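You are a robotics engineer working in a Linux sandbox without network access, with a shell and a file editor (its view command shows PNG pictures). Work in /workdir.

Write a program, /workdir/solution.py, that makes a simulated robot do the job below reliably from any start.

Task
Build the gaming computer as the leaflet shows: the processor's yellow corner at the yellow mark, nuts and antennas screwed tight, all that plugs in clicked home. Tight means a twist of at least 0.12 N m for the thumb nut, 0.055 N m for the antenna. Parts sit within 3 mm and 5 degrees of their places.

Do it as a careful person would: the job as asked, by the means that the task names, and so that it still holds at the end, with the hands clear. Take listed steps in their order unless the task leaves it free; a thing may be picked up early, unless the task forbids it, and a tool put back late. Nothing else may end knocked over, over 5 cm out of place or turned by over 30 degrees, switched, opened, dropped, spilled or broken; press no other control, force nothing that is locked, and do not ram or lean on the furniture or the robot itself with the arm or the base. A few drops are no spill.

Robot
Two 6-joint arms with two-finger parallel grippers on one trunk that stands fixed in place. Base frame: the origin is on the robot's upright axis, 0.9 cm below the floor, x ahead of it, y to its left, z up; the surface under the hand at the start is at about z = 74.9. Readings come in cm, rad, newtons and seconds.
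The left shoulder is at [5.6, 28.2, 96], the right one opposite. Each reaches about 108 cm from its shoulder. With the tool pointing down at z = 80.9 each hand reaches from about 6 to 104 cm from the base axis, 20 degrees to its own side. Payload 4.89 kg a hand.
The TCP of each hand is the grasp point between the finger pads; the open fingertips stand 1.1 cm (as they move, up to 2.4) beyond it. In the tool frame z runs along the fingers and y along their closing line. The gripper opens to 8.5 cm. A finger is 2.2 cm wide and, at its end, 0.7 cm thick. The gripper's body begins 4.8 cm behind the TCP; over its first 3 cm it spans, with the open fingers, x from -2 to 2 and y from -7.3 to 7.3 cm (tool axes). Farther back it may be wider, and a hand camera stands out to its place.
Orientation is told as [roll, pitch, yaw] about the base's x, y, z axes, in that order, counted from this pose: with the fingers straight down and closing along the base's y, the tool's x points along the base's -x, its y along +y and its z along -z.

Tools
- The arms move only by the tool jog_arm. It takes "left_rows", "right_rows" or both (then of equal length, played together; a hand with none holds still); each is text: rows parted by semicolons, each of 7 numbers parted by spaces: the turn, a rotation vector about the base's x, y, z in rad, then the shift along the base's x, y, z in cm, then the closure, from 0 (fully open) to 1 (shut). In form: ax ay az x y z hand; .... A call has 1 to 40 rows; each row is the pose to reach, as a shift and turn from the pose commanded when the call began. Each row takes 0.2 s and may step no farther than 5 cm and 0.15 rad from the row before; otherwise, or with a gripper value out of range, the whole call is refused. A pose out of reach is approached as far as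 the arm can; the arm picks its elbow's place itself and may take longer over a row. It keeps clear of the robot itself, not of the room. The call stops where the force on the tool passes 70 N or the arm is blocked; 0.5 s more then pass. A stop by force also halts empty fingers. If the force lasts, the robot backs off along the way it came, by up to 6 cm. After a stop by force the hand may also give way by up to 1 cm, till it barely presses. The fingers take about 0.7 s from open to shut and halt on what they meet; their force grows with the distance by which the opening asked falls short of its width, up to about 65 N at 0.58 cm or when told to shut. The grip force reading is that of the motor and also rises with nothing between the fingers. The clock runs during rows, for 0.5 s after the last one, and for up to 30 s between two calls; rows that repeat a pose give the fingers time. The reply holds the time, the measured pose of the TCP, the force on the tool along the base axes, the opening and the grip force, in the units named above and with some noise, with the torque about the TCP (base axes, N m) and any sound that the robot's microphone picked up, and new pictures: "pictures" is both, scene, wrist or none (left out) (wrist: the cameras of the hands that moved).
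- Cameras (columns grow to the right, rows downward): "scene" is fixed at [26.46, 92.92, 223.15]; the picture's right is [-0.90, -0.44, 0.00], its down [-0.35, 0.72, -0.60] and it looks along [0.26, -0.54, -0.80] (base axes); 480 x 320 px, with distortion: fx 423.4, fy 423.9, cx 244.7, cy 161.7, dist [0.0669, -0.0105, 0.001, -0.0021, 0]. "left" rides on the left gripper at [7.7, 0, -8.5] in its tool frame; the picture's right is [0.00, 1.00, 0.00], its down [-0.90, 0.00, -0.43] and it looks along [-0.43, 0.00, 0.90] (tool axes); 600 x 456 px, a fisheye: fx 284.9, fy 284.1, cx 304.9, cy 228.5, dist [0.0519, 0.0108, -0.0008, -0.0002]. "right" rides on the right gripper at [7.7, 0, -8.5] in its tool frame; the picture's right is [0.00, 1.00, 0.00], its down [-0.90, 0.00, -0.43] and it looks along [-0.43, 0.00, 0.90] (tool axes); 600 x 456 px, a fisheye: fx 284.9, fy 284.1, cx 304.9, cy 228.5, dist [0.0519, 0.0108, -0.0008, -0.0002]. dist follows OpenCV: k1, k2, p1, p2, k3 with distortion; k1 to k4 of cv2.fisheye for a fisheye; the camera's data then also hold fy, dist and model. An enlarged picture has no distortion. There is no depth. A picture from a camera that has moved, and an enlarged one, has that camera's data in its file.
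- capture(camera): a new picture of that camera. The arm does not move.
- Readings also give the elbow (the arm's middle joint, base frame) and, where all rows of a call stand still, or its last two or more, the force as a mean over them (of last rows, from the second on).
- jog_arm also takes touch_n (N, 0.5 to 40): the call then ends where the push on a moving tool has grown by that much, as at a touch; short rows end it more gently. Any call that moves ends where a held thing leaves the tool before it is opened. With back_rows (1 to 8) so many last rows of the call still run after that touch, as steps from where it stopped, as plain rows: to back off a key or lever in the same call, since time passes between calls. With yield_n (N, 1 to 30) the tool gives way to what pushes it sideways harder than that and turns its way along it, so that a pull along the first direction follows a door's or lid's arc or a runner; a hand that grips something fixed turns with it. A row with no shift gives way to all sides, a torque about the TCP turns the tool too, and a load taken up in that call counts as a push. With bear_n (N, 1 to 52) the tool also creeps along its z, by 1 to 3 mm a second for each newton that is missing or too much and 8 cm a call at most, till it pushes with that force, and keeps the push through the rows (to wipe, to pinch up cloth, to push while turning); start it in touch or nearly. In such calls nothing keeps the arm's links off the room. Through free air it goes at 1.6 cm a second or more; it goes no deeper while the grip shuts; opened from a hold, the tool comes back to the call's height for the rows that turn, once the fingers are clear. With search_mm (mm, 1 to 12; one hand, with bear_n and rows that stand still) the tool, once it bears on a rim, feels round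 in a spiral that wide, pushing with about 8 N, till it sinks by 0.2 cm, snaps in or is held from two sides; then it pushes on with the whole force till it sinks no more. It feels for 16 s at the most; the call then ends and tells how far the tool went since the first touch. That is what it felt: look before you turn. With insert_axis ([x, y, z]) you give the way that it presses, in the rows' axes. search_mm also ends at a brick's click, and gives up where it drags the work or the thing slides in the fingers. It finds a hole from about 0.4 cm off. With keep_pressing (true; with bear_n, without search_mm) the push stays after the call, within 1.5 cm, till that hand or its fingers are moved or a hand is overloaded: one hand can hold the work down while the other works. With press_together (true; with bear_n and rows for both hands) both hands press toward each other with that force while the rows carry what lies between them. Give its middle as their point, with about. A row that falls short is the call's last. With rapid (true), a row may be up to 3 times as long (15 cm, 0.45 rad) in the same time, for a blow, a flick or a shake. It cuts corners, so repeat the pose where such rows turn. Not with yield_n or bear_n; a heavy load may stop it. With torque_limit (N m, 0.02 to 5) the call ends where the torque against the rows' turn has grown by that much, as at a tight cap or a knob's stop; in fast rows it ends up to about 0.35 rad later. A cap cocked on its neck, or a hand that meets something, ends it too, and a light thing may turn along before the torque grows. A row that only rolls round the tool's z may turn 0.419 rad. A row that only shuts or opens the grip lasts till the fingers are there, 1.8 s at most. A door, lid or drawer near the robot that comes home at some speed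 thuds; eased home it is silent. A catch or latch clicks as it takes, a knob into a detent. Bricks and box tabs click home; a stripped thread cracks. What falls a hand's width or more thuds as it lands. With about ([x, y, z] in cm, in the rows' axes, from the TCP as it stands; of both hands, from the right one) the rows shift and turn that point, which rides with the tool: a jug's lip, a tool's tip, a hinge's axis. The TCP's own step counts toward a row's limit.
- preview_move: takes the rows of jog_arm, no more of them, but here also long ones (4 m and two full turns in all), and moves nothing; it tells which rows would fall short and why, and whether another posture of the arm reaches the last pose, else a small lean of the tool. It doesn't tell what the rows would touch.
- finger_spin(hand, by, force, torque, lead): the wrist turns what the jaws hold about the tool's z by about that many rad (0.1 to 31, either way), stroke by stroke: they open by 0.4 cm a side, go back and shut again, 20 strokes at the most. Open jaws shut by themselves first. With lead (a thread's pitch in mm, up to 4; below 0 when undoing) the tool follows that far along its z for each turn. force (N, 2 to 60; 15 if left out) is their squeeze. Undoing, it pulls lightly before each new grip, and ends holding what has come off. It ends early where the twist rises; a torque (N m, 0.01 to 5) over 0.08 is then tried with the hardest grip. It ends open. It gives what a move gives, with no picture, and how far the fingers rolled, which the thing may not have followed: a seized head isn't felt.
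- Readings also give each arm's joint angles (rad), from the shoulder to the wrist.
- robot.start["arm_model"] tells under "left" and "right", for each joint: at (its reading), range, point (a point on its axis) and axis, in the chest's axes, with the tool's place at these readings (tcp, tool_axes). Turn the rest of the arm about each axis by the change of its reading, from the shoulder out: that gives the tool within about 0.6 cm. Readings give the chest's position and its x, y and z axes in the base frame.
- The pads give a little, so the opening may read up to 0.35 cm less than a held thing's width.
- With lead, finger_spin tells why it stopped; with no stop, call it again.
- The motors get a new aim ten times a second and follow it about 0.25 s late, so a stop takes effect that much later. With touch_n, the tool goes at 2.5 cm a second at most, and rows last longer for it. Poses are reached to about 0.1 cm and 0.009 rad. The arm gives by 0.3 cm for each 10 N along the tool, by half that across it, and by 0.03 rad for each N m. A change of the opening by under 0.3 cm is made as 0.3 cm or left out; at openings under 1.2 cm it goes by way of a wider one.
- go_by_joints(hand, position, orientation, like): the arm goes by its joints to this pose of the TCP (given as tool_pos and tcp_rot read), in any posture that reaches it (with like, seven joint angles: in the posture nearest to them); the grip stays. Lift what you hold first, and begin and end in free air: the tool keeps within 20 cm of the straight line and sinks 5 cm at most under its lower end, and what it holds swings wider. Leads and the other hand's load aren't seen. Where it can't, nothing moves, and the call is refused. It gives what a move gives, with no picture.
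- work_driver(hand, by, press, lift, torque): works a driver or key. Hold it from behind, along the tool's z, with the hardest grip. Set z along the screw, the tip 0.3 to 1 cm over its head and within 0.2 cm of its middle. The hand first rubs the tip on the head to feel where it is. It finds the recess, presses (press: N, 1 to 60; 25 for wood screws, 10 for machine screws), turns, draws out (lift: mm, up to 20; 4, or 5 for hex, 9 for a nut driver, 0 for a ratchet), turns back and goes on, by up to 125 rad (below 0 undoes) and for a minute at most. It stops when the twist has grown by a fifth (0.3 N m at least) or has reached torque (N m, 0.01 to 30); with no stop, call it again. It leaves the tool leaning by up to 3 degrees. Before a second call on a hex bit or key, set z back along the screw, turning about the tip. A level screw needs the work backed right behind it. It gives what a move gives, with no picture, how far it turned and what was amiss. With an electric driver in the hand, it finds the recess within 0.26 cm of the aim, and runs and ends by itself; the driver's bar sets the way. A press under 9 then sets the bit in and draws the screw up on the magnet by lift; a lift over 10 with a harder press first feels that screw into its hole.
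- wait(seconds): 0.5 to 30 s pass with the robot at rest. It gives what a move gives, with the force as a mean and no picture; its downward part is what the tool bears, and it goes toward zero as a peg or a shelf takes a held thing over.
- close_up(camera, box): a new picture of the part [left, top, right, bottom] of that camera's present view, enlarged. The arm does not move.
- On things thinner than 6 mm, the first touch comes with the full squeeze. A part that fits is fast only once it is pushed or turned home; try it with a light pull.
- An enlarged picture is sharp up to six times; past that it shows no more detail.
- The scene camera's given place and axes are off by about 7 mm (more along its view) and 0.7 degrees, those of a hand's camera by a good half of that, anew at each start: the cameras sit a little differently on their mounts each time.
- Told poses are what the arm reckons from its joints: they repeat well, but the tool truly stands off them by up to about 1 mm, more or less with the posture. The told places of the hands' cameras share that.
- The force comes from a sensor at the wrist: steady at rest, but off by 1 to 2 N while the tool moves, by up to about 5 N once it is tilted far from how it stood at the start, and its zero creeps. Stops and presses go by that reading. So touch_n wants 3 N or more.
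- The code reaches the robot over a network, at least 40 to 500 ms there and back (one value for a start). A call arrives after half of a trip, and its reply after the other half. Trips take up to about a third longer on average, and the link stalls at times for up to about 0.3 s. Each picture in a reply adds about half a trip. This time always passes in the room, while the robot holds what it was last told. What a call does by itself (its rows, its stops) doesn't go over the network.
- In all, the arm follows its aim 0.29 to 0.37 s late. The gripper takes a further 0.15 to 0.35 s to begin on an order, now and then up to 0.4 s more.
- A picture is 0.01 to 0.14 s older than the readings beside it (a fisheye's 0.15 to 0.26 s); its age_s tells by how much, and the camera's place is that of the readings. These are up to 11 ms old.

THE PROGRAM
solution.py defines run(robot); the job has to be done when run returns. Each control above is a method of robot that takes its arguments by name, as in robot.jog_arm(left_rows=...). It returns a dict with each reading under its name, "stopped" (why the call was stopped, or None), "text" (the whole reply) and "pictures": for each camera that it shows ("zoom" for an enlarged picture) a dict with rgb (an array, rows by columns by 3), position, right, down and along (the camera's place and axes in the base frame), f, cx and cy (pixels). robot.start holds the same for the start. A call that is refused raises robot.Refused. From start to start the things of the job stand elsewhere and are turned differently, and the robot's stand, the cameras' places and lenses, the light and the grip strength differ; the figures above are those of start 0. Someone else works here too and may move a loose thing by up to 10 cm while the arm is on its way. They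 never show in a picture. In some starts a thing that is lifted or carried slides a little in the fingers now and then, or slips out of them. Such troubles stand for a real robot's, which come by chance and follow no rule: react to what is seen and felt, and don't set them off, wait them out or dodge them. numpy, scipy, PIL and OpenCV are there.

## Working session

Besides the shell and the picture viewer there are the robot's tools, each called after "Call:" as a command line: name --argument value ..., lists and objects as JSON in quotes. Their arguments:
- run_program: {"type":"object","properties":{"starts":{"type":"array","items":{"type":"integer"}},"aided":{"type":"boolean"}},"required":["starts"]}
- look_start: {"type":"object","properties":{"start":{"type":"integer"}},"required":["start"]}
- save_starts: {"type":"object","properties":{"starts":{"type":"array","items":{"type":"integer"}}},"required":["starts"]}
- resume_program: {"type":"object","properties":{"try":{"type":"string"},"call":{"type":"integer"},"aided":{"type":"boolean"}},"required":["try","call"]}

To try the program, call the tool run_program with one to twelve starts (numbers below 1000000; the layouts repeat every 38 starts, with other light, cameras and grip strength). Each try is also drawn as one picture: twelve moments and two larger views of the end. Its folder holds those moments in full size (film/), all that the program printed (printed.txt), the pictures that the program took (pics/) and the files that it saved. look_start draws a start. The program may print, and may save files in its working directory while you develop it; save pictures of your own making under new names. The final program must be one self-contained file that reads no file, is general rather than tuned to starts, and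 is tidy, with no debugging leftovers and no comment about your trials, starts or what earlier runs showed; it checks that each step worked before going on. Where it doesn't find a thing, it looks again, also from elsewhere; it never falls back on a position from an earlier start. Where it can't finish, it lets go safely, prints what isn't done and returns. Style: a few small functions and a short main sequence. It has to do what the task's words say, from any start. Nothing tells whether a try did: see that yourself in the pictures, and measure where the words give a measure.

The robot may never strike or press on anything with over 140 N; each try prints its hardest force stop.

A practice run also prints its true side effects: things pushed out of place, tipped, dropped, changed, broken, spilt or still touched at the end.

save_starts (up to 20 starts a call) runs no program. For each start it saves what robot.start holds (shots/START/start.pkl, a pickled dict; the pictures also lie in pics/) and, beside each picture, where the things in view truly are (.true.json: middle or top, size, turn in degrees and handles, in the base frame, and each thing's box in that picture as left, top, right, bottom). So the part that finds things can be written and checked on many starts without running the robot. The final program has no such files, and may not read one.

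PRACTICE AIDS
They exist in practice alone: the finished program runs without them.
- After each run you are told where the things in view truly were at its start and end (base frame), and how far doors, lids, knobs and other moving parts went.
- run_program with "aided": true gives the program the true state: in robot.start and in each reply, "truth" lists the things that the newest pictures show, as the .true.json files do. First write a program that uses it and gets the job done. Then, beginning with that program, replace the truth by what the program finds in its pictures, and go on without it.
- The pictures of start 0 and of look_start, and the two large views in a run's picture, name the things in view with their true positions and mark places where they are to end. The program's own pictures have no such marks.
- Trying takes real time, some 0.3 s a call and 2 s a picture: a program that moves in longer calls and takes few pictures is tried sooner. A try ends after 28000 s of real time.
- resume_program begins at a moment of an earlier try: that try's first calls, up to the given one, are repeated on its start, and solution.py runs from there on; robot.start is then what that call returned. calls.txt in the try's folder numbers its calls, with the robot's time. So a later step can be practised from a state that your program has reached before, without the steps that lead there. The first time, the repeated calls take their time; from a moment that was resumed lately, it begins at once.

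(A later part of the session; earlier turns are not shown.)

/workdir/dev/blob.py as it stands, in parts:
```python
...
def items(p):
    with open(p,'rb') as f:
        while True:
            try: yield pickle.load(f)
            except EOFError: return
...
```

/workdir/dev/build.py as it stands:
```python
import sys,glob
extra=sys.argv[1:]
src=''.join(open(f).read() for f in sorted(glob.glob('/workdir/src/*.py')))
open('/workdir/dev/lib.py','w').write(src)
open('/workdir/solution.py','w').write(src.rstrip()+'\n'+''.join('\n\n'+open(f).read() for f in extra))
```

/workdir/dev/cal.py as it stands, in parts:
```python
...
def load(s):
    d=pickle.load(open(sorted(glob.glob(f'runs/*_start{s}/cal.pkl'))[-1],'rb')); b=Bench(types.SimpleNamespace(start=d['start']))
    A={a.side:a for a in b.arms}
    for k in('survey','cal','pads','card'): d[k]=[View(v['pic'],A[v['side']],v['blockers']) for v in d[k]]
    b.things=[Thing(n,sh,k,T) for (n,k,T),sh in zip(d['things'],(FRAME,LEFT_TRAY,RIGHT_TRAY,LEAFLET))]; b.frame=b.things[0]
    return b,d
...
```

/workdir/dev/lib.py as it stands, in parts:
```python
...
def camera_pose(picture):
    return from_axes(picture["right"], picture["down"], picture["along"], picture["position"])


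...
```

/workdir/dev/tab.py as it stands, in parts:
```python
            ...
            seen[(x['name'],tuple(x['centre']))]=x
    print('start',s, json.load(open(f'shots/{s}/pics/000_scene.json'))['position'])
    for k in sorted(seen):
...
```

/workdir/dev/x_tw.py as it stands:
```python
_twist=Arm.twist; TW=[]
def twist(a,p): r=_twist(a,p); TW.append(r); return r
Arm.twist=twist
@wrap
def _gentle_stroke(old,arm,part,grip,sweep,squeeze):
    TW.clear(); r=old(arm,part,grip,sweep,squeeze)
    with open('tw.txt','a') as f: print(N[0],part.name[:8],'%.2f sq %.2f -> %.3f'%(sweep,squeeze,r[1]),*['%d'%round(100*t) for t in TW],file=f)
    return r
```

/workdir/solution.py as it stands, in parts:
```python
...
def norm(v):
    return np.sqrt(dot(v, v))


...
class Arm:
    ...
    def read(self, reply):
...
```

View /workdir/dev/m.png

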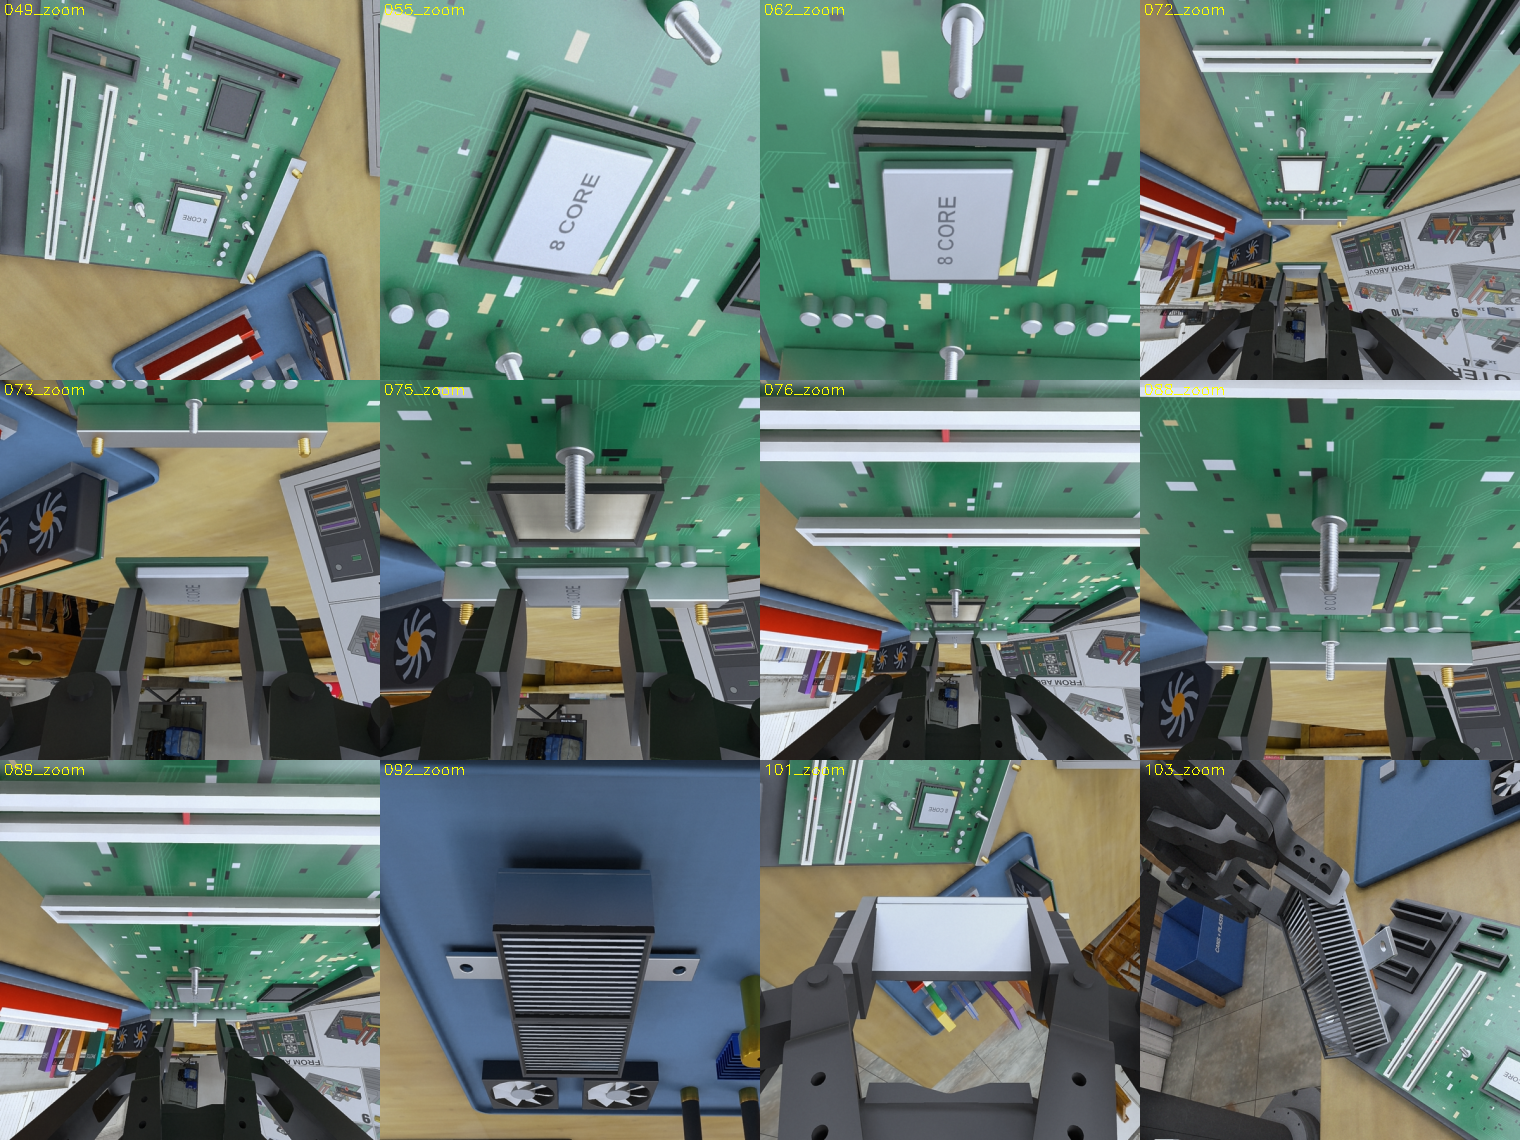

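```bash
cd /workdir && sed -n '1,250p' src/j_skills.py
```

```text
# ------------------------------------------------------------------------------------------------------ skills

STIFF = 0.05


def hover(bench, arm, tool):
    """Goes to where the hand and its load are clear of all that may stand under a pose."""
    bench.park(bench.other(arm))
    low = corners(carry(tool @ arm.hold, arm.load.shape.solids) if arm.load else carry(tool, gripper(arm.opening)))
    bench.travel(arm, arm.above(tool, max(bench.frame.pose[2, 3] + 12 - low[:, 2].min(), 7)))


def approach(bench, arm, part, grip):
    """Looks at a part twice on the way to just above a grip."""
    arm.opening = grip.width + SLACK
    hover(bench, arm, part.pose @ grip.tool)
    tilt = 0.002 if part.holder else 0.02
    far = bench.look(arm, corners(part.solids), 2)
    watch(bench, [far], part, [0.2, 0.2, 0.03, tilt, tilt, 0.02])
    tool = part.pose @ grip.tool
    up = unit(Z - tool[:3, 1] * tool[2, 1])
    depth = part.top - corners(carry(tool, gripper(arm.opening)[:4]))[:, 2].min()
    bench.travel(arm, arm.above(pose(depth * up) @ tool, 2))
    near = bench.look(arm, corners(part.solids))
    watch(bench, [near], part, [0.06, 0.06, 0.04, tilt, tilt, 0.01])
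    check_way(bench, [far, near], part)
    arm.line(pose((depth + 0.4) * up) @ part.pose @ grip.tool)


def enter(arm, part, grip):
    """Goes from just outside a grip into it; where the bite is small, until the fingertips touch."""
    goal, shallow = part.pose @ grip.tool, grip.bite < 0.5
    arm.line(goal @ pose(0.2 * shallow * Z), step=0.1 if shallow else 0.4, touch_n=4)
    if gap(arm.tool, goal)[0] > 0.3:
        raise Trouble("the fingers met something on the way to it")


def close_on(arm, part, grip):
    enter(arm, part, grip)
    arm.jaws(grip.width - 0.25 if grip.bite < 0.5 else 0)
    if not arm.holds(grip):
        arm.jaws(max(grip.width, arm.width) + SLACK)
        raise Trouble("the jaws did not get it")
    part.holder, arm.load, arm.grip, arm.hold = arm, part, grip, inv(arm.tool) @ part.pose
    arm.hold[1, 3] -= apply(arm.hold, grip.tool[:3, 3])[1]


def lift(arm, part, grip):
    try:
        close_on(arm, part, grip)
    finally:
        arm.shift(3 * Z, step=0.6)


def set_down(bench, arm, part, place):
    hover(bench, arm, place @ inv(arm.hold))
    watch_load(bench, arm)
    bench.travel(arm, pose(Z) @ place @ inv(arm.hold))
    arm.shift(-1.3 * Z, step=0.1, touch_n=4)
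    if (part.pose - place)[2, 3] > 0.35:
        arm.shift(2 * Z)
        raise Trouble("something lies where it was to be set down")
    arm.let_go(None)
    arm.shift(3 * Z, step=0.8)


def lay_down(bench, arm):
    """Lowers the held part onto the freest spot, however it lies in the fingers, and lets go."""
    points = bench.scattered(6)
    tools, columns = pose(points + 20 * Z) @ DOWN, carry(pose(points), box(-1, 1, -1, 1, 0, 12)[None])
    room = clearance(columns, bench.obstacles(arm.load, *bench.trays)[1:], 15)
    bench.park(bench.other(arm))
    bench.travel(arm, tools[(room * (arm.spare(tools) > 0)).argmax()])
    arm.shift(-20 * Z, step=0.6, touch_n=4)
    arm.let_go(None)
    arm.shift(8 * Z, step=0.8)


def hand_over(bench, giver, part, grip, place):
    taker = bench.other(giver)
    taker.opening = grip.width + SLACK
    bench.park(taker)
    bench.travel(giver, place @ inv(giver.hold))
    watch_load(bench, giver)
    outside = part.pose @ grip.tool @ pose(-7 * Z)
    bench.travel(taker, outside)
    try:
        close_on(taker, part, grip)
    except Trouble:
        taker.line(outside)
        raise
    giver.let_go(taker)
    giver.line(giver.aim @ pose(-7 * Z), step=1)


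def reach_down(bench, arm, thing, opening, tools):
    """Goes to the first of the poses by which a thing is to be slid; returns them, moved to where it is seen."""
    arm.opening, planned = opening, thing.pose
    hover(bench, arm, tools[0])
    watch(bench, [bench.look(arm, corners(thing.solids), 2)], thing, [0.2, 0.2, 0, 0, 0, 0.02], least=0.35)
    tools = thing.pose @ inv(planned) @ tools
    bench.travel(arm, arm.above(tools[0], 3))
    if arm.line(tools[0], step=0.4, touch_n=4) and gap(arm.tool, tools[0])[0] > 0.25:
        arm.line(arm.above(arm.aim, 4))
        raise Trouble("the fingers met something on the way to it")
    thing.holder, thing.lost = None, True
    for tray in bench.trays:
        if clearance(thing.solids[None], tray.solids, 1)[0] < 1:
            tray.lost = tray.jostled = True
    return tools


def pull(bench, arm, part, tools, place):
    """Slides a part to a place under the fingertips, which bear on it lightly."""
    tools = reach_down(bench, arm, part, 0, tools)
    weight = 6 + min(part.setbacks, 5) + arm.force[2]
    try:
        arm.shift((part.centre[2] - part.top - 0.3) * Z, step=0.06, touch_n=3)
        touching = arm.tool
        arm.press(weight)
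        if gap(arm.tool, touching)[0] > 0.5:
            raise Trouble("it gave way under the fingertips")
        arm.bear(tools[1:] @ inv(tools[0]) @ arm.aim, weight)
        part.pose = place
    finally:
        arm.shift(1.5 * Z, step=0.5, rest=2)
        arm.aim = arm.tool
        arm.line(arm.above(arm.aim, 4))
    watch(bench, [bench.look(arm, corners(part.solids), 2)], part, [0.2, 0.2, 0.1, 0.02, 0.02, 0.03], least=0.35)
    part.lost = True


def shove(bench, arm, thing, opening, tools, place):
    """Slides a thing to a place, pinched between jaws that come open."""
    tools = reach_down(bench, arm, thing, opening, tools)
    arm.jaws(0)
    if not arm.jog(tools[1:], touch_n=15):
        bench.move(thing, place)
    arm.jaws(opening)
    arm.line(arm.above(arm.aim, 4))


def drag(bench, arm, part, tray, *how):
    """Pulls a tray away from a part, which may go along if it leans on it, or back to its place."""
    part.lost = not part.fast
    shove(bench, arm, tray, *how)


def line_up(bench, arm, part, turn):
    """Brings the held part just over the mouth of its seat; a little aside, if it keeps missing that."""
    def over(height):
        return pose((part.kind.mouth + height) * Z) @ part.home @ turn @ inv(arm.hold)

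    hover(bench, arm, over(0))
    watch_frame(bench, arm, 0.25)
    seen = watch_load(bench, arm)
    bench.travel(arm, arm.above(over(0), 1.5))
    view = bench.look(arm, corners(part.solids), 2.5)
    watch_frame(bench, arm, 0.06, view)
    if part.base is not bench.frame:
        watch(bench, [view], part.base, [0.07, 0.07, 0, 0, 0, 0.005], least=0)
    score, place = in_grip(bench, arm, view, part.pose, 0.05)
    if score < min(seen - 0.25, 0.4):
        raise Trouble("it has slid in the fingers")
    bench.move(part, place if score > 0.45 else part.pose)
    arm.line(over(0.8), rest=2)
    arm.aim = arm.tool
    arm.line(pose(0.15 * (part.tries > 1) * unit(RANDOM.normal(size=3) * [1, 1, 0])) @ over(0.4))


def push_in(arm, part):
    """Pushes the held part into its seat, and home if the grip bears that; tells whether it may be let go.

    A tall part that hasn't clicked may stand beside its seat and would topple, so it is given a second try."""
    clicks, kind, light = arm.clicks, part.kind, float(np.clip(5 + arm.force[2], 3, 10))
    arm.press(light)
    if arm.clicks == clicks and part.offset[1] > kind.mouth - 0.3:
        arm.press(light, circling=0.42 if part.tries else 0.28)
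    if arm.clicks == clicks:
        arm.press(22 if kind.clicks else 9)
    height = part.offset[1]
    for force in (37, 52) if kind.clicks and height < kind.rests + 0.15 else ():
        if arm.clicks == clicks and force < 1.3 * arm.squeeze and part.offset[1] > -0.15:
            arm.press(force)
    arm.ease_off()
    doubtful = kind.clicks and part.size[2] > 3 and not part.tries
    return arm.clicks > clicks or height < kind.rests + min(0.03 * part.tries, 0.12) and not doubtful


def mount(bench, arm, part, turn):
    """Puts the held part into its seat."""
    line_up(bench, arm, part, turn)
    clicks, went_in = arm.clicks, push_in(arm, part)
    part.tries += 1
    if not went_in:
        arm.shift(2.5 * Z, step=0.6)
        raise Trouble("it does not go into its seat")
    arm.let_go(bench.frame)
    part.pose, part.fast = part.home @ turn, part.kind.clicks and arm.clicks > clicks
    inspect(bench, arm, part)


def inspect(bench, arm, part):
    """Lifts the hand off a part and, unless that has clicked home, sees whether it is in its seat."""
    depth = part.top - corners(arm.body[:4])[:, 2].min()
    arm.shift((max(depth, 0) + 0.6) * Z, step=0.8)
    arm.line(arm.above(arm.aim, 1.5))
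    if part.fast and part.kind.clicks:
        return
    view = bench.look(arm, corners(part.solids), 3)
    watch_frame(bench, arm, 0.2, view)
    seat = part.pose
    watch(bench, [view], part, [0.08, 0.08, 0.2, 0.025, 0.025, 0.015])
    if not part.seated:
        raise Trouble("it does not sit right")
    part.pose = seat
    check_way(bench, [view], part)
    if not part.kind.clicks and not part.kind.torque:
        part.fast = True


def press_home(bench, part):
    """Presses on a part in its seat with the shut fingertips; unless it clicks, it is left to be mounted anew."""
    tips = pokes([part.size[2] * Z])
    costs = {arm: grip_costs(arm, tips, part.home[None], bench.obstacles(part))[0] for arm in bench.arms}
    arm = min(costs, key=lambda each: costs[each].min())
    if np.isinf(costs[arm].min()):
        raise Trouble("no finger reaches its top")
    tool, clicks, arm.opening = tips.tool[costs[arm].argmin()], arm.clicks, 0
    hover(bench, arm, part.home @ tool)
    watch_frame(bench, arm, 0.2)
    bench.travel(arm, pose(Z) @ part.home @ tool)
    for force in (20, 36, 52):
        if arm.clicks == clicks:
            arm.press(force)
    for _ in range(3):
        if arm.clicks == clicks and 45 < arm.force[2] < 64:
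            arm.shift(-0.35 * Z, step=0.05, rest=4)
    arm.ease_off()
    part.fast = arm.clicks > clicks
    inspect(bench, arm, part)
    if not part.fast:
        part.holder = None


def widest_sweep(bench, part):
    """The arm, the first grip and the angle of the best clockwise stroke about a part on its stud."""
    grips, options = grips_of(part)[grips_of(part).mounts], []
    for arm in bench.arms:
        costs = worst = grip_costs(arm, grips, part.pose @ part.turns, bench.obstacles(part))
```

```bash
cd /workdir && cat > dev/probe_twist.py <<'EOF'
import numpy as np
def run(robot):
    s=robot.start
    side=min(('left','right'),key=lambda a:s[a+'_tool_pos'][2])
    def truth():
        r=robot.capture(camera=side); T=r['truth'] if isinstance(r['truth'],list) else r['truth']['things']
        return min([t for t in T if ('antenna' in t['name'] or 'nut' in t['name']) and 'centre' in t],key=lambda t:np.linalg.norm(np.array(t['centre'][:2])-s[side+'_tool_pos'][:2]))
    t=truth(); c=np.array(t['centre']); w=s[side+'_gripper_width']
    print(side,s[side+'_tool_pos'],s[side+'_tcp_rot'],w,{k:v for k,v in t.items() if k in('name','centre','turn','turned','yaw','turn_deg')})
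    last=[s]
    def step(a,h):
        p=np.array(last[0][side+'_tool_pos']); ab=(c-p)*[1,1,0]
        r=robot.jog_arm(**{side+'_rows':';'.join(['0 0 %f 0 0 0 %f'%(a,h)]*3)},about=ab.tolist()); last[0]=r
        return r[side+'_wrist_torque'][2]+np.cross(np.array(r[side+'_tool_pos'])-c,r[side+'_force'])[2]/100
    def stroke(a,n):
        step(0,1); step(0,1); f=last[0][side+'_finger_force']
        A=[step(a,1) for _ in range(n)]; step(0,1-w/8.5)
        B=[step(0,1-w/8.5)]+[step(-a,1-w/8.5) for _ in range(n)]
        t=truth()
        print('grip',f,'step',a,'twist x100',*np.round(100*(np.array(A)-B[::-1][1:])).astype(int),{k:v for k,v in t.items() if 'turn' in k or 'yaw' in k})
    stroke(-.03,14)
    stroke(.03,20)
    stroke(.06,14)
EOF
cp dev/probe_twist.py solution.py
```

```text
(no output)
```

Call:
resume_program --try "040_start31" --call 1112 --aided true

```text
start 31: the program ran to its end; ended at 2555 s after 112 calls; force stops 0; side effects: none; picture: runs/041_start31/film.png
truly, at the start (base frame, cm): computer frame middle [81.2, -5.1, 75.4], turned 137.0 degrees; processor middle [76.3, 36.8, 74.6], turned -97.0 degrees; cooler middle [78.9, 25.4, 75.2], turned -97.0 degrees; thumb nut middle [82.0, 37.9, 75.6], turned -97.0 degrees; cooler fan middle [91.1, 27.0, 74.3], turned -97.0 degrees; antenna middle [94.2, 36.3, 77.7], turned -97.0 degrees; thumb nut middle [81.4, 33.7, 75.6], turned -97.0 degrees; cooler fan middle [90.2, 20.6, 74.3], turned -97.0 degrees; antenna middle [93.7, 32.1, 77.7], turned -97.0 degrees; small heat sink middle [87.8, 35.1, 74.3], turned -97.0 degrees; memory stick middle [77.7, -27.1, 75.5], turned -92.0 degrees; memory stick middle [77.5, -30.9, 75.5], turned -92.0 degrees; power module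 middle [71.4, -41.7, 75.2], turned -92.0 degrees; sound card middle [75.0, -41.8, 76.0], turned -92.0 degrees; graphics card middle [90.4, -34.4, 76.8], turned -92.0 degrees; purple drive middle [78.8, -41.5, 78.3], turned -92.0 degrees
truly, at the end (base frame, cm): computer frame middle [79.9, -5.4, 75.4], turned 133.0 degrees; cooler middle [82.6, -13.1, 77.4], turned 133.0 degrees; thumb nut middle [79.3, -9.6, 78.4], turned -21.0 degrees; cooler fan middle [84.5, -11.3, 79.5], turned 133.0 degrees; antenna middle [91.1, -14.4, 80.7], turned -38.0 degrees; thumb nut middle [85.8, -16.5, 78.4], turned -104.0 degrees; cooler fan middle [80.7, -14.9, 79.5], turned 134.0 degrees; antenna middle [83.8, -21.2, 80.7], turned -80.0 degrees; small heat sink middle [88.9, -8.0, 76.0], turned 133.0 degrees; memory stick middle [77.6, -6.5, 76.9], turned 134.0 degrees; memory stick middle [75.8, -4.6, 76.9], turned 133.0 degrees; power module middle [82.5, -0.1, 76.7], turned 133.0 degrees; sound card middle [84.2, 2.1, 77.5], turned 133.0 degrees; graphics card middle [91.5, -5.3, 78.3], turned 133.0 degrees; purple drive middle [73.4, 3.5, 79.6], turned 134.0 degrees; teal drive middle [75.7, 5.8, 79.6], turned 133.0 degrees
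right [91.93, -13.65, 84.97] [-0.002, -0.26, 1.587] 1.92 {'name': 'antenna', 'centre': [91.9, -13.4, 80.7], 'yaw': -115.0}
grip 62.5 step -0.03 twist x100 52 53 47 50 43 44 43 43 41 60 58 57 51 56 {'yaw': -115.0}
grip 62.3 step 0.03 twist x100 -8 -9 -13 -5 -9 -4 -7 -4 -2 -6 -3 -5 1 0 0 -1 0 4 3 -1 {'yaw': -83.0}
grip 62.7 step 0.06 twist x100 1 1 -7 1 0 -5 -1 -5 -6 -3 -3 10 -2 1 {'yaw': -38.0}
```

```bash
cd /workdir && cp dev/solution_040.py solution.py
```

```text
(no output)
```

```bash
cd /workdir && python - <<'EOF'
s=open('dev/probe_twist.py').read()
s=s.replace("    def truth():","""    h=1-1.92/8.5
    robot.jog_arm(right_rows=';'.join('0 0 0 0 0 %f %f'%(z,h) for z in (1,2,3,4,5)))
    robot.jog_arm(right_rows=';'.join('0 0 0 %f %f 0 %f'%(-7.0*k/5,-7.2*k/5,h) for k in (1,2,3,4,5,5)))
    s=robot.jog_arm(right_rows=';'.join('0 0 0 0 0 %f %f'%(-z/2,h) for z in range(1,11)),touch_n=5)
    def truth():""")
s=s.replace("""    stroke(-.03,14)
    stroke(.03,20)
    stroke(.06,14)""","""    stroke(-.015,8)
    stroke(-.03,8)
    stroke(.03,20)""")
open('solution.py','w').write(s)
EOF
```

```text
(no output)
```

Call:
resume_program --try "040_start31" --call 1112 --aided true

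```text
start 31: the program ran to its end; ended at 2524 s after 91 calls; force stops 0; side effects: none; picture: runs/042_start31/film.png
truly, at the start (base frame, cm): computer frame middle [81.2, -5.1, 75.4], turned 137.0 degrees; processor middle [76.3, 36.8, 74.6], turned -97.0 degrees; cooler middle [78.9, 25.4, 75.2], turned -97.0 degrees; thumb nut middle [82.0, 37.9, 75.6], turned -97.0 degrees; cooler fan middle [91.1, 27.0, 74.3], turned -97.0 degrees; antenna middle [94.2, 36.3, 77.7], turned -97.0 degrees; thumb nut middle [81.4, 33.7, 75.6], turned -97.0 degrees; cooler fan middle [90.2, 20.6, 74.3], turned -97.0 degrees; antenna middle [93.7, 32.1, 77.7], turned -97.0 degrees; small heat sink middle [87.8, 35.1, 74.3], turned -97.0 degrees; memory stick middle [77.7, -27.1, 75.5], turned -92.0 degrees; memory stick middle [77.5, -30.9, 75.5], turned -92.0 degrees; power module middle [71.4, -41.7, 75.2], turned -92.0 degrees; sound card middle [75.0, -41.8, 76.0], turned -92.0 degrees; graphics card middle [90.4, -34.4, 76.8], turned -92.0 degrees; purple drive middle [78.8, -41.5, 78.3], turned -92.0 degrees
truly, at the end (base frame, cm): computer frame middle [80.4, -4.9, 75.4], turned 136.0 degrees; cooler middle [83.4, -12.5, 77.4], turned 136.0 degrees; thumb nut middle [79.9, -9.2, 78.4], turned -19.0 degrees; cooler fan middle [85.2, -10.6, 79.5], turned 136.0 degrees; antenna middle [91.9, -13.4, 80.7], turned -115.0 degrees; thumb nut middle [86.7, -15.8, 78.4], turned -102.0 degrees; cooler fan middle [81.6, -14.3, 79.5], turned 136.0 degrees; antenna middle [84.9, -20.6, 80.7], turned -43.0 degrees; small heat sink middle [89.5, -7.1, 76.0], turned 136.0 degrees; memory stick middle [78.1, -6.1, 76.9], turned 136.0 degrees;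 memory stick middle [76.2, -4.3, 76.9], turned 136.0 degrees; power module middle [82.7, 0.5, 76.7], turned 136.0 degrees; sound card middle [84.4, 2.8, 77.5], turned 136.0 degrees; graphics card middle [91.9, -4.3, 78.3], turned 136.0 degrees; purple drive middle [73.4, 3.8, 79.6], turned 136.0 degrees; teal drive middle [75.7, 6.1, 79.6], turned 136.0 degrees
right [84.96, -20.91, 85.05] [-0.003, -0.26, 1.587] 1.92 {'name': 'antenna', 'centre': [84.9, -20.6, 80.7], 'yaw': -78.0}
grip 62.8 step -0.015 twist x100 24 61 60 63 57 42 45 45 {'yaw': -78.0}
grip 62.8 step -0.03 twist x100 51 58 42 61 46 52 54 45 {'yaw': -78.0}
grip 62.9 step 0.03 twist x100 -5 -4 -7 -12 -6 -8 -3 -7 -3 -9 -4 -5 -2 -2 -2 -1 -1 -4 1 1 {'yaw': -43.0}
```

```bash
cd /workdir && cp dev/solution_040.py solution.py
```

```text
(no output)
```

```bash
cd /workdir && cat > /tmp/fin.py <<'EOF'
import cv2,glob,numpy as np,sys,json
ims=[]
for d in sorted(glob.glob('runs/%s_start*'%sys.argv[1])):
    f=sorted(glob.glob(d+'/film/*.png'))[-1]; im=cv2.imread(f)
    c=json.load(open(d+'/pics/000_scene.json')); c=c.get('camera',c) if isinstance(c.get('camera',c),dict) else c
    p=np.array([83,3,77])-np.array(c['position']); z=p@np.array(c['along']); k=im.shape[1]/480
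    u,v=k*(c['cx']+c['f']*(p@np.array(c['right']))/z),k*(c['cy']+c['f']*(p@np.array(c['down']))/z)
    r=k*c['f']*30/z; M=np.array([[200/r,0,200-200/r*u],[0,200/r,180-200/r*v]])
    o=cv2.warpAffine(im,M,(400,360),flags=cv2.INTER_CUBIC); cv2.putText(o,d.split('start')[1],(4,18),0,.7,(0,255,255),2); ims.append(o)
print(im.shape)
while len(ims)%4: ims.append(ims[0]*0)
cv2.imwrite('dev/m.png',np.vstack([np.hstack(ims[i:i+4]) for i in range(0,len(ims),4)]))
EOF
cat runs/040_start26/pics/000_scene.json | head -c 600; python /tmp/fin.py 040; sed -n '1,60p' src/i_moves.py; sed -n '144,202p' src/b_shapes.py
```

```text
{"position": [38.32, -94.66, 200.96], "right": [0.9022, -0.4314, 0.0], "down": [-0.3096, -0.6476, -0.6963], "along": [0.3003, 0.6282, -0.7178], "f": 423.4, "cx": 244.7, "cy": 161.7, "fy": 423.9, "dist": [0.0669, -0.0105, 0.001, -0.0021, 0], "model": "radial", "age_s": 0.045}(400, 640, 3)
# ---------------------------------------------------------------------------------------------------- planning

@dataclass
class Move:
    """What an arm does next with a part: the grip that it takes, if any, a skill and where that leads."""
    cost: float
    arm: Arm
    grip: Grips
    skill: callable
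    goal: tuple


def first_grips(bench, part, arm, grips):
    """The grips by which an arm can take a part where it is, or the one by which it holds it."""
    if part.holder in bench.arms:
        return replace(arm.grip, cost=np.float64(0))[None] if part.holder is arm else grips[:0]
    turns = part.turns if part.kind.torque else part.turns[:1]
    costs = grip_costs(arm, grips, part.pose @ turns, bench.obstacles(part)) + part.whim(len(grips))
    return cheapest(replace(grips, tool=turns[costs.argmin(0)] @ grips.tool), costs)


def seat_costs(bench, part, arm, grips):
    """What the grips cost at the seat, for each turn in which the part fits; the leaflet's turn is preferred."""
    seats = pose(0.2 * Z) @ part.home @ part.turns
    costs = grip_costs(arm, grips, seats, bench.obstacles(part)) + np.where(grips.mounts, 0, np.inf)
    costs[1:] += 0 if part.kind.torque else 3 if part.kind.clicks else 12
    return costs


def mountings(bench, part, starts):
    for arm, grips in starts.items():
        costs = seat_costs(bench, part, arm, grips)
        if np.isfinite(costs).any():
            turn, grip = np.unravel_index(costs.argmin(), costs.shape)
            yield Move(costs.min(), arm, grips[grip], mount, (part.turns[turn],))


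def free_places(bench, part):
    """Poses in which a part could stand on the table or on the floor of a tray."""
    points = bench.scattered(2)
    points[:, 2] = bench.ground(points, part)
    points = points[points[:, 2] < bench.frame.pose[2, 3] + 0.6]
    places = pose(points) @ yawed(RANDOM.uniform(-np.pi, np.pi, len(points)))
    x, y, _ = part.size / 2 + 1
    return places[clearance(carry(places, box(-x, x, -y, y, 0.2, 12)[None]), bench.obstacles(part), 0.2) > 0.1][:150]


def relays(bench, part, starts, ends):
    """Setting a part down on its foot where it can be taken anew for mounting."""
    foot = part.shape.solids[part.shape.solids[:, 0, 2].argmin()]
    places = free_places(bench, part)
    if len(places) and 2 * norm(foot[1:3]).min() > 0.12 * part.size[2]:
        obstacles = bench.obstacles(part)
        onward = np.hstack([grip_costs(arm, grips.some(60), places, obstacles) for arm, grips in ends.items()])
        for arm, grips in starts.items():
            grips = grips.some(60)
            costs = grip_costs(arm, grips, places, obstacles) + onward.min(1, initial=np.inf)[:, None] + 3
            if np.isfinite(costs).any():
                place, grip = np.unravel_index(costs.argmin(), costs.shape)
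                yield Move(costs.min(), arm, grips[grip], set_down, (places[place],))
PROCESSOR = Kind(
    joined(block(0, 0, 3.6, 2.92, 0.17, 0.5, "white", 0.06), block(0, 0, 4, 4, 0, 0.17, "board"),
           corner_mark(-1.95, -1.95, 0.18)),
    ((0, 1, 0.3, 0),), 0.3, 0.25, clicks=False, sure=0.77,
    mistaken=(0, 0, 1), telltales=(dots((-1.4, -1.78, 0.18), 0.4 * X),))
COOLER = Kind(
    joined(block(0, 0, 5.5, 10.96, 0.6, 3.2, "grey"), block(0, 0, 4, 4, 0, 0.6, "orange"),
           block(0, 0, 11.53, 1.55, 0.3, 0.6, "white"), *(rod(x, 0, 0.6, 0.6, 0.6) for x in (-5, 5)),
           *(block(0, y, 4, 0.125, 3.2, 3.2) for y in 0.3305 * (np.arange(1, 33) - 16.5)),
           *(block(x, 0, 0.22, 10.96, 3.2, 3.45, "black") for x in (-2.64, 2.64)),
           *(block(0, y, 5.5, d, 3.2, 3.45, "black") for y, d in ((-5.37, 0.22), (0, 0.5), (5.37, 0.22)))),
    ((0, 0, 1.5, 0),), 1.6, 0.4, turns=2, clicks=False)
NUT = Kind(
    joined(rod(0, 0, 1.84, 3, 4.4, "gold"), rod(0, 0, 1.1, 0, 3, "gold"), rod(0, 0, 0.47, 4.4, 4.4)),
    ((0, 0, 1.2, 0),), 1.2, 0.8, turns=24, clicks=False, torque=0.12, thread=48)
FAN = Kind(
    joined(block(0, 0, 5, 5, 0, 1.5, "black"), rod(0, 0, 4.7, 1.5, 1.5, "white"), rod(0, 0, 1.7, 1.47, 1.47),
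           joined(rod(0, 0, 4.7, 0, 0, "white"), rod(0, 0, 1.7, 0, 0)).moved(DOWN)),
    ((0, 0, 0.9, 0), (0, 1, 0.9, 0)), 0.3, 0.1, turns=4, sure=0.77, mistaken=(1, 0, 0),
    telltales=(np.vstack([dots(1.51 * Z, 2.1 * X), dots((2.1, 2.1, 1.51), 0.1 * X)]), dots(-0.01 * Z, 1.5 * (X + Y))))
HEAT_SINK = Kind(
    joined(hull(-1.7, 1.7, -1.7, 1.7, 0, 1.5), block(0, 0, 3.4, 3.4, 0, 0.23, "blue"),
           *(block(0, 0.41 * n, 3.4, 0.12, 0.23, 1.5, "blue") for n in range(-4, 5))),
    ((0, 0, 1.0, 0), (0, 1, 1.0, 1)), 0.4, 0.2, turns=2)
MEMORY = Kind(
    joined(block(0, 0, 0.66, 13.33, 0.66, 3.62, "red", 0.13), hull(-0.37, 0.37, -5, 5, 0, 3.9),
           block(0, 0, 0.74, 10.05, 3.12, 3.9, "white", 0.05),
           block(0, -2.81, 0.13, 7.71, 0, 0.66, "yellow"), block(0, 4.01, 0.13, 5.31, 0, 0.66, "yellow")),
    ((0, 0, 1.3, 0),), 0.54, 0.35,
    mistaken=(0, 0, 1), telltales=tuple(dots((x, 1.2, 0.25), 0.4 * Y) for x in (-0.08, 0.08)))
SOUND_CARD = Kind(
    joined(block(0, 0, 5.4, 0.16, 0.83, 4.96, "blue"), block(0, 0, 4.6, 1.04, 0.83, 4.55, "white"),
           block(0, 0, 2.2, 0.16, 0, 0.83, "yellow")),
    ((1, 1, 1.6, 0), (0, 0, 2.2, 1)), 0.79, 0.55, turns=2)
POWER_MODULE = Kind(
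    joined(block(0, 0, 5.3, 1.4, 1.08, 3.4, "yellow", 0.13), block(0, 0, 5, 0.8, 0, 1.08, "yellow")),
    ((0, 0, 1.9, 0), (0, 1, 1.9, 0.5)), 0.99, 0.6, turns=2)
GRAPHICS_CARD = Kind(
    joined(hull(-7.5, 7.5, -1.9, 0.42, 0.85, 6.8), hull(-4.2, 4.2, -1.9, 0.42, 0, 6.8),
           block(0, 0, 15, 0.17, 0.85, 6.8, "board"), block(0, -0.99, 14.5, 1.82, 0.9, 6.55, "black", 0.18),
           block(0, 0.25, 14.5, 0.34, 0.9, 6.56, "white"), block(0, -1.02, 10, 1.2, 6.55, 6.69),
           block(-3.69, 0, 1.02, 0.16, 0, 0.85, "yellow"), block(0.66, 0, 7.08, 0.16, 0, 0.85, "yellow"),
           *(rod(x, 3.78, size, 1.9, 1.9, colour).moved(STANDING)
             for x in (-3.6, 3.6) for size, colour in ((5.04, "grey"), (1.63, "orange")))),
    ((0, 1, 2.4, 0),), 0.79, 0.5)
FLASH_KEY = Kind(
    joined(block(0, 0, 1.8, 0.87, 1.12, 5.1, "green", 0.25), block(0, 0, 1.2, 0.45, 0, 1.12, "yellow")),
    ((0, 0, 2.2, 0), (0, 1, 2.2, 0.5)), 0.87, 0.53, turns=2)
ANTENNA = Kind(
    joined(rod(0, 0, 1.27, 1.13, 8.25, "black"), rod(0, 0, 1.3, 0, 1.13, "gold"), hull(-0.3, 0.3, -0.3, 0.3, 8, 8.7)),
    ((0, 0, 2.2, 0),), 1.0, 0.6, turns=24, clicks=False, torque=0.055, thread=26, sure=0.72)


def drive(colour):
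    return Kind(block(0, 0, 7, 0.7, 0, 10, colour, 0.1), ((0, 0, 2.6, 0), (0, 1, 2.6, 1)), 1.82, 1.4, turns=2,
                mistaken=(1, 0, 0), telltales=tuple(dots((0, y, 7.8), 1.8 * X) for y in (-0.36, 0.36)))


# The leaflet's steps in order: name, kind, tray, place in that tray, seat in the frame or, for a fan, on the cooler.
```

View /workdir/dev/m.png

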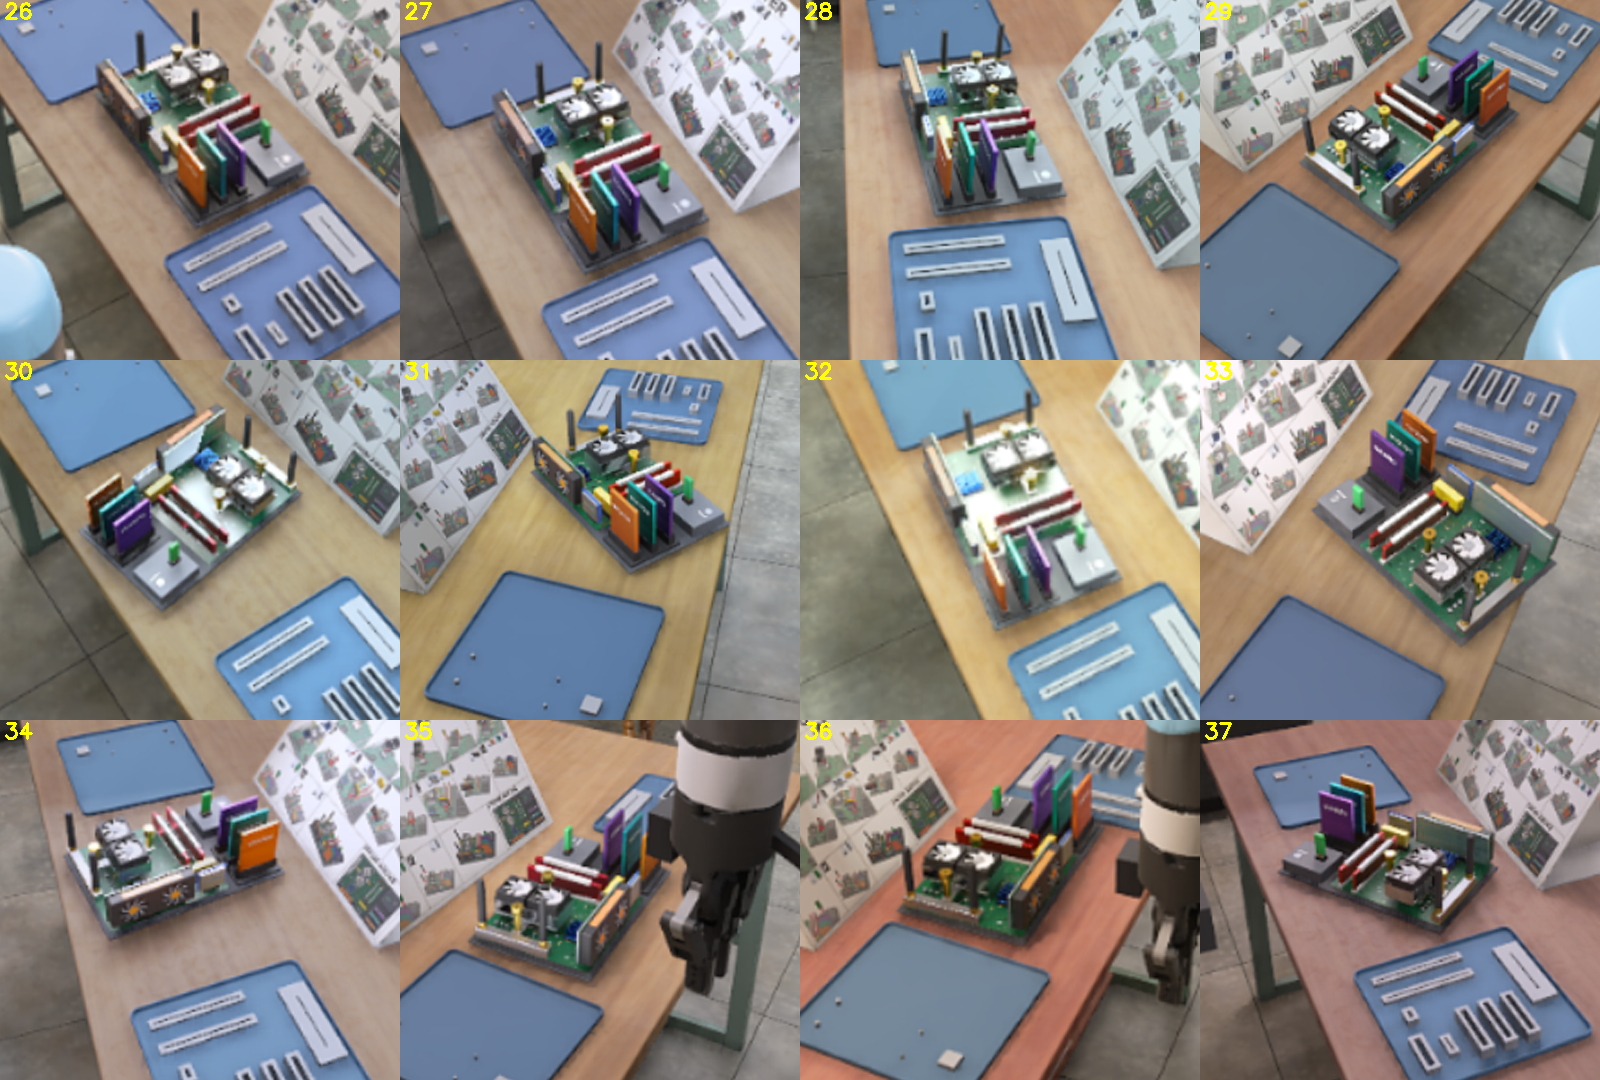

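```bash
cd /workdir && python dev/build.py && cmp solution.py dev/solution_040.py && python dev/build.py dev/x_dbg.py dev/x_tw.py && df -h /workdir | tail -1 && python -c "
print([l+38*(20+i) for i,l in enumerate([1,3,5,7,8,10,12,14,16,19,21,24])])"
```

```text
/dev/vda        252G   18G   64G  22% /
[761, 801, 841, 881, 920, 960, 1000, 1040, 1080, 1121, 1161, 1202]
```

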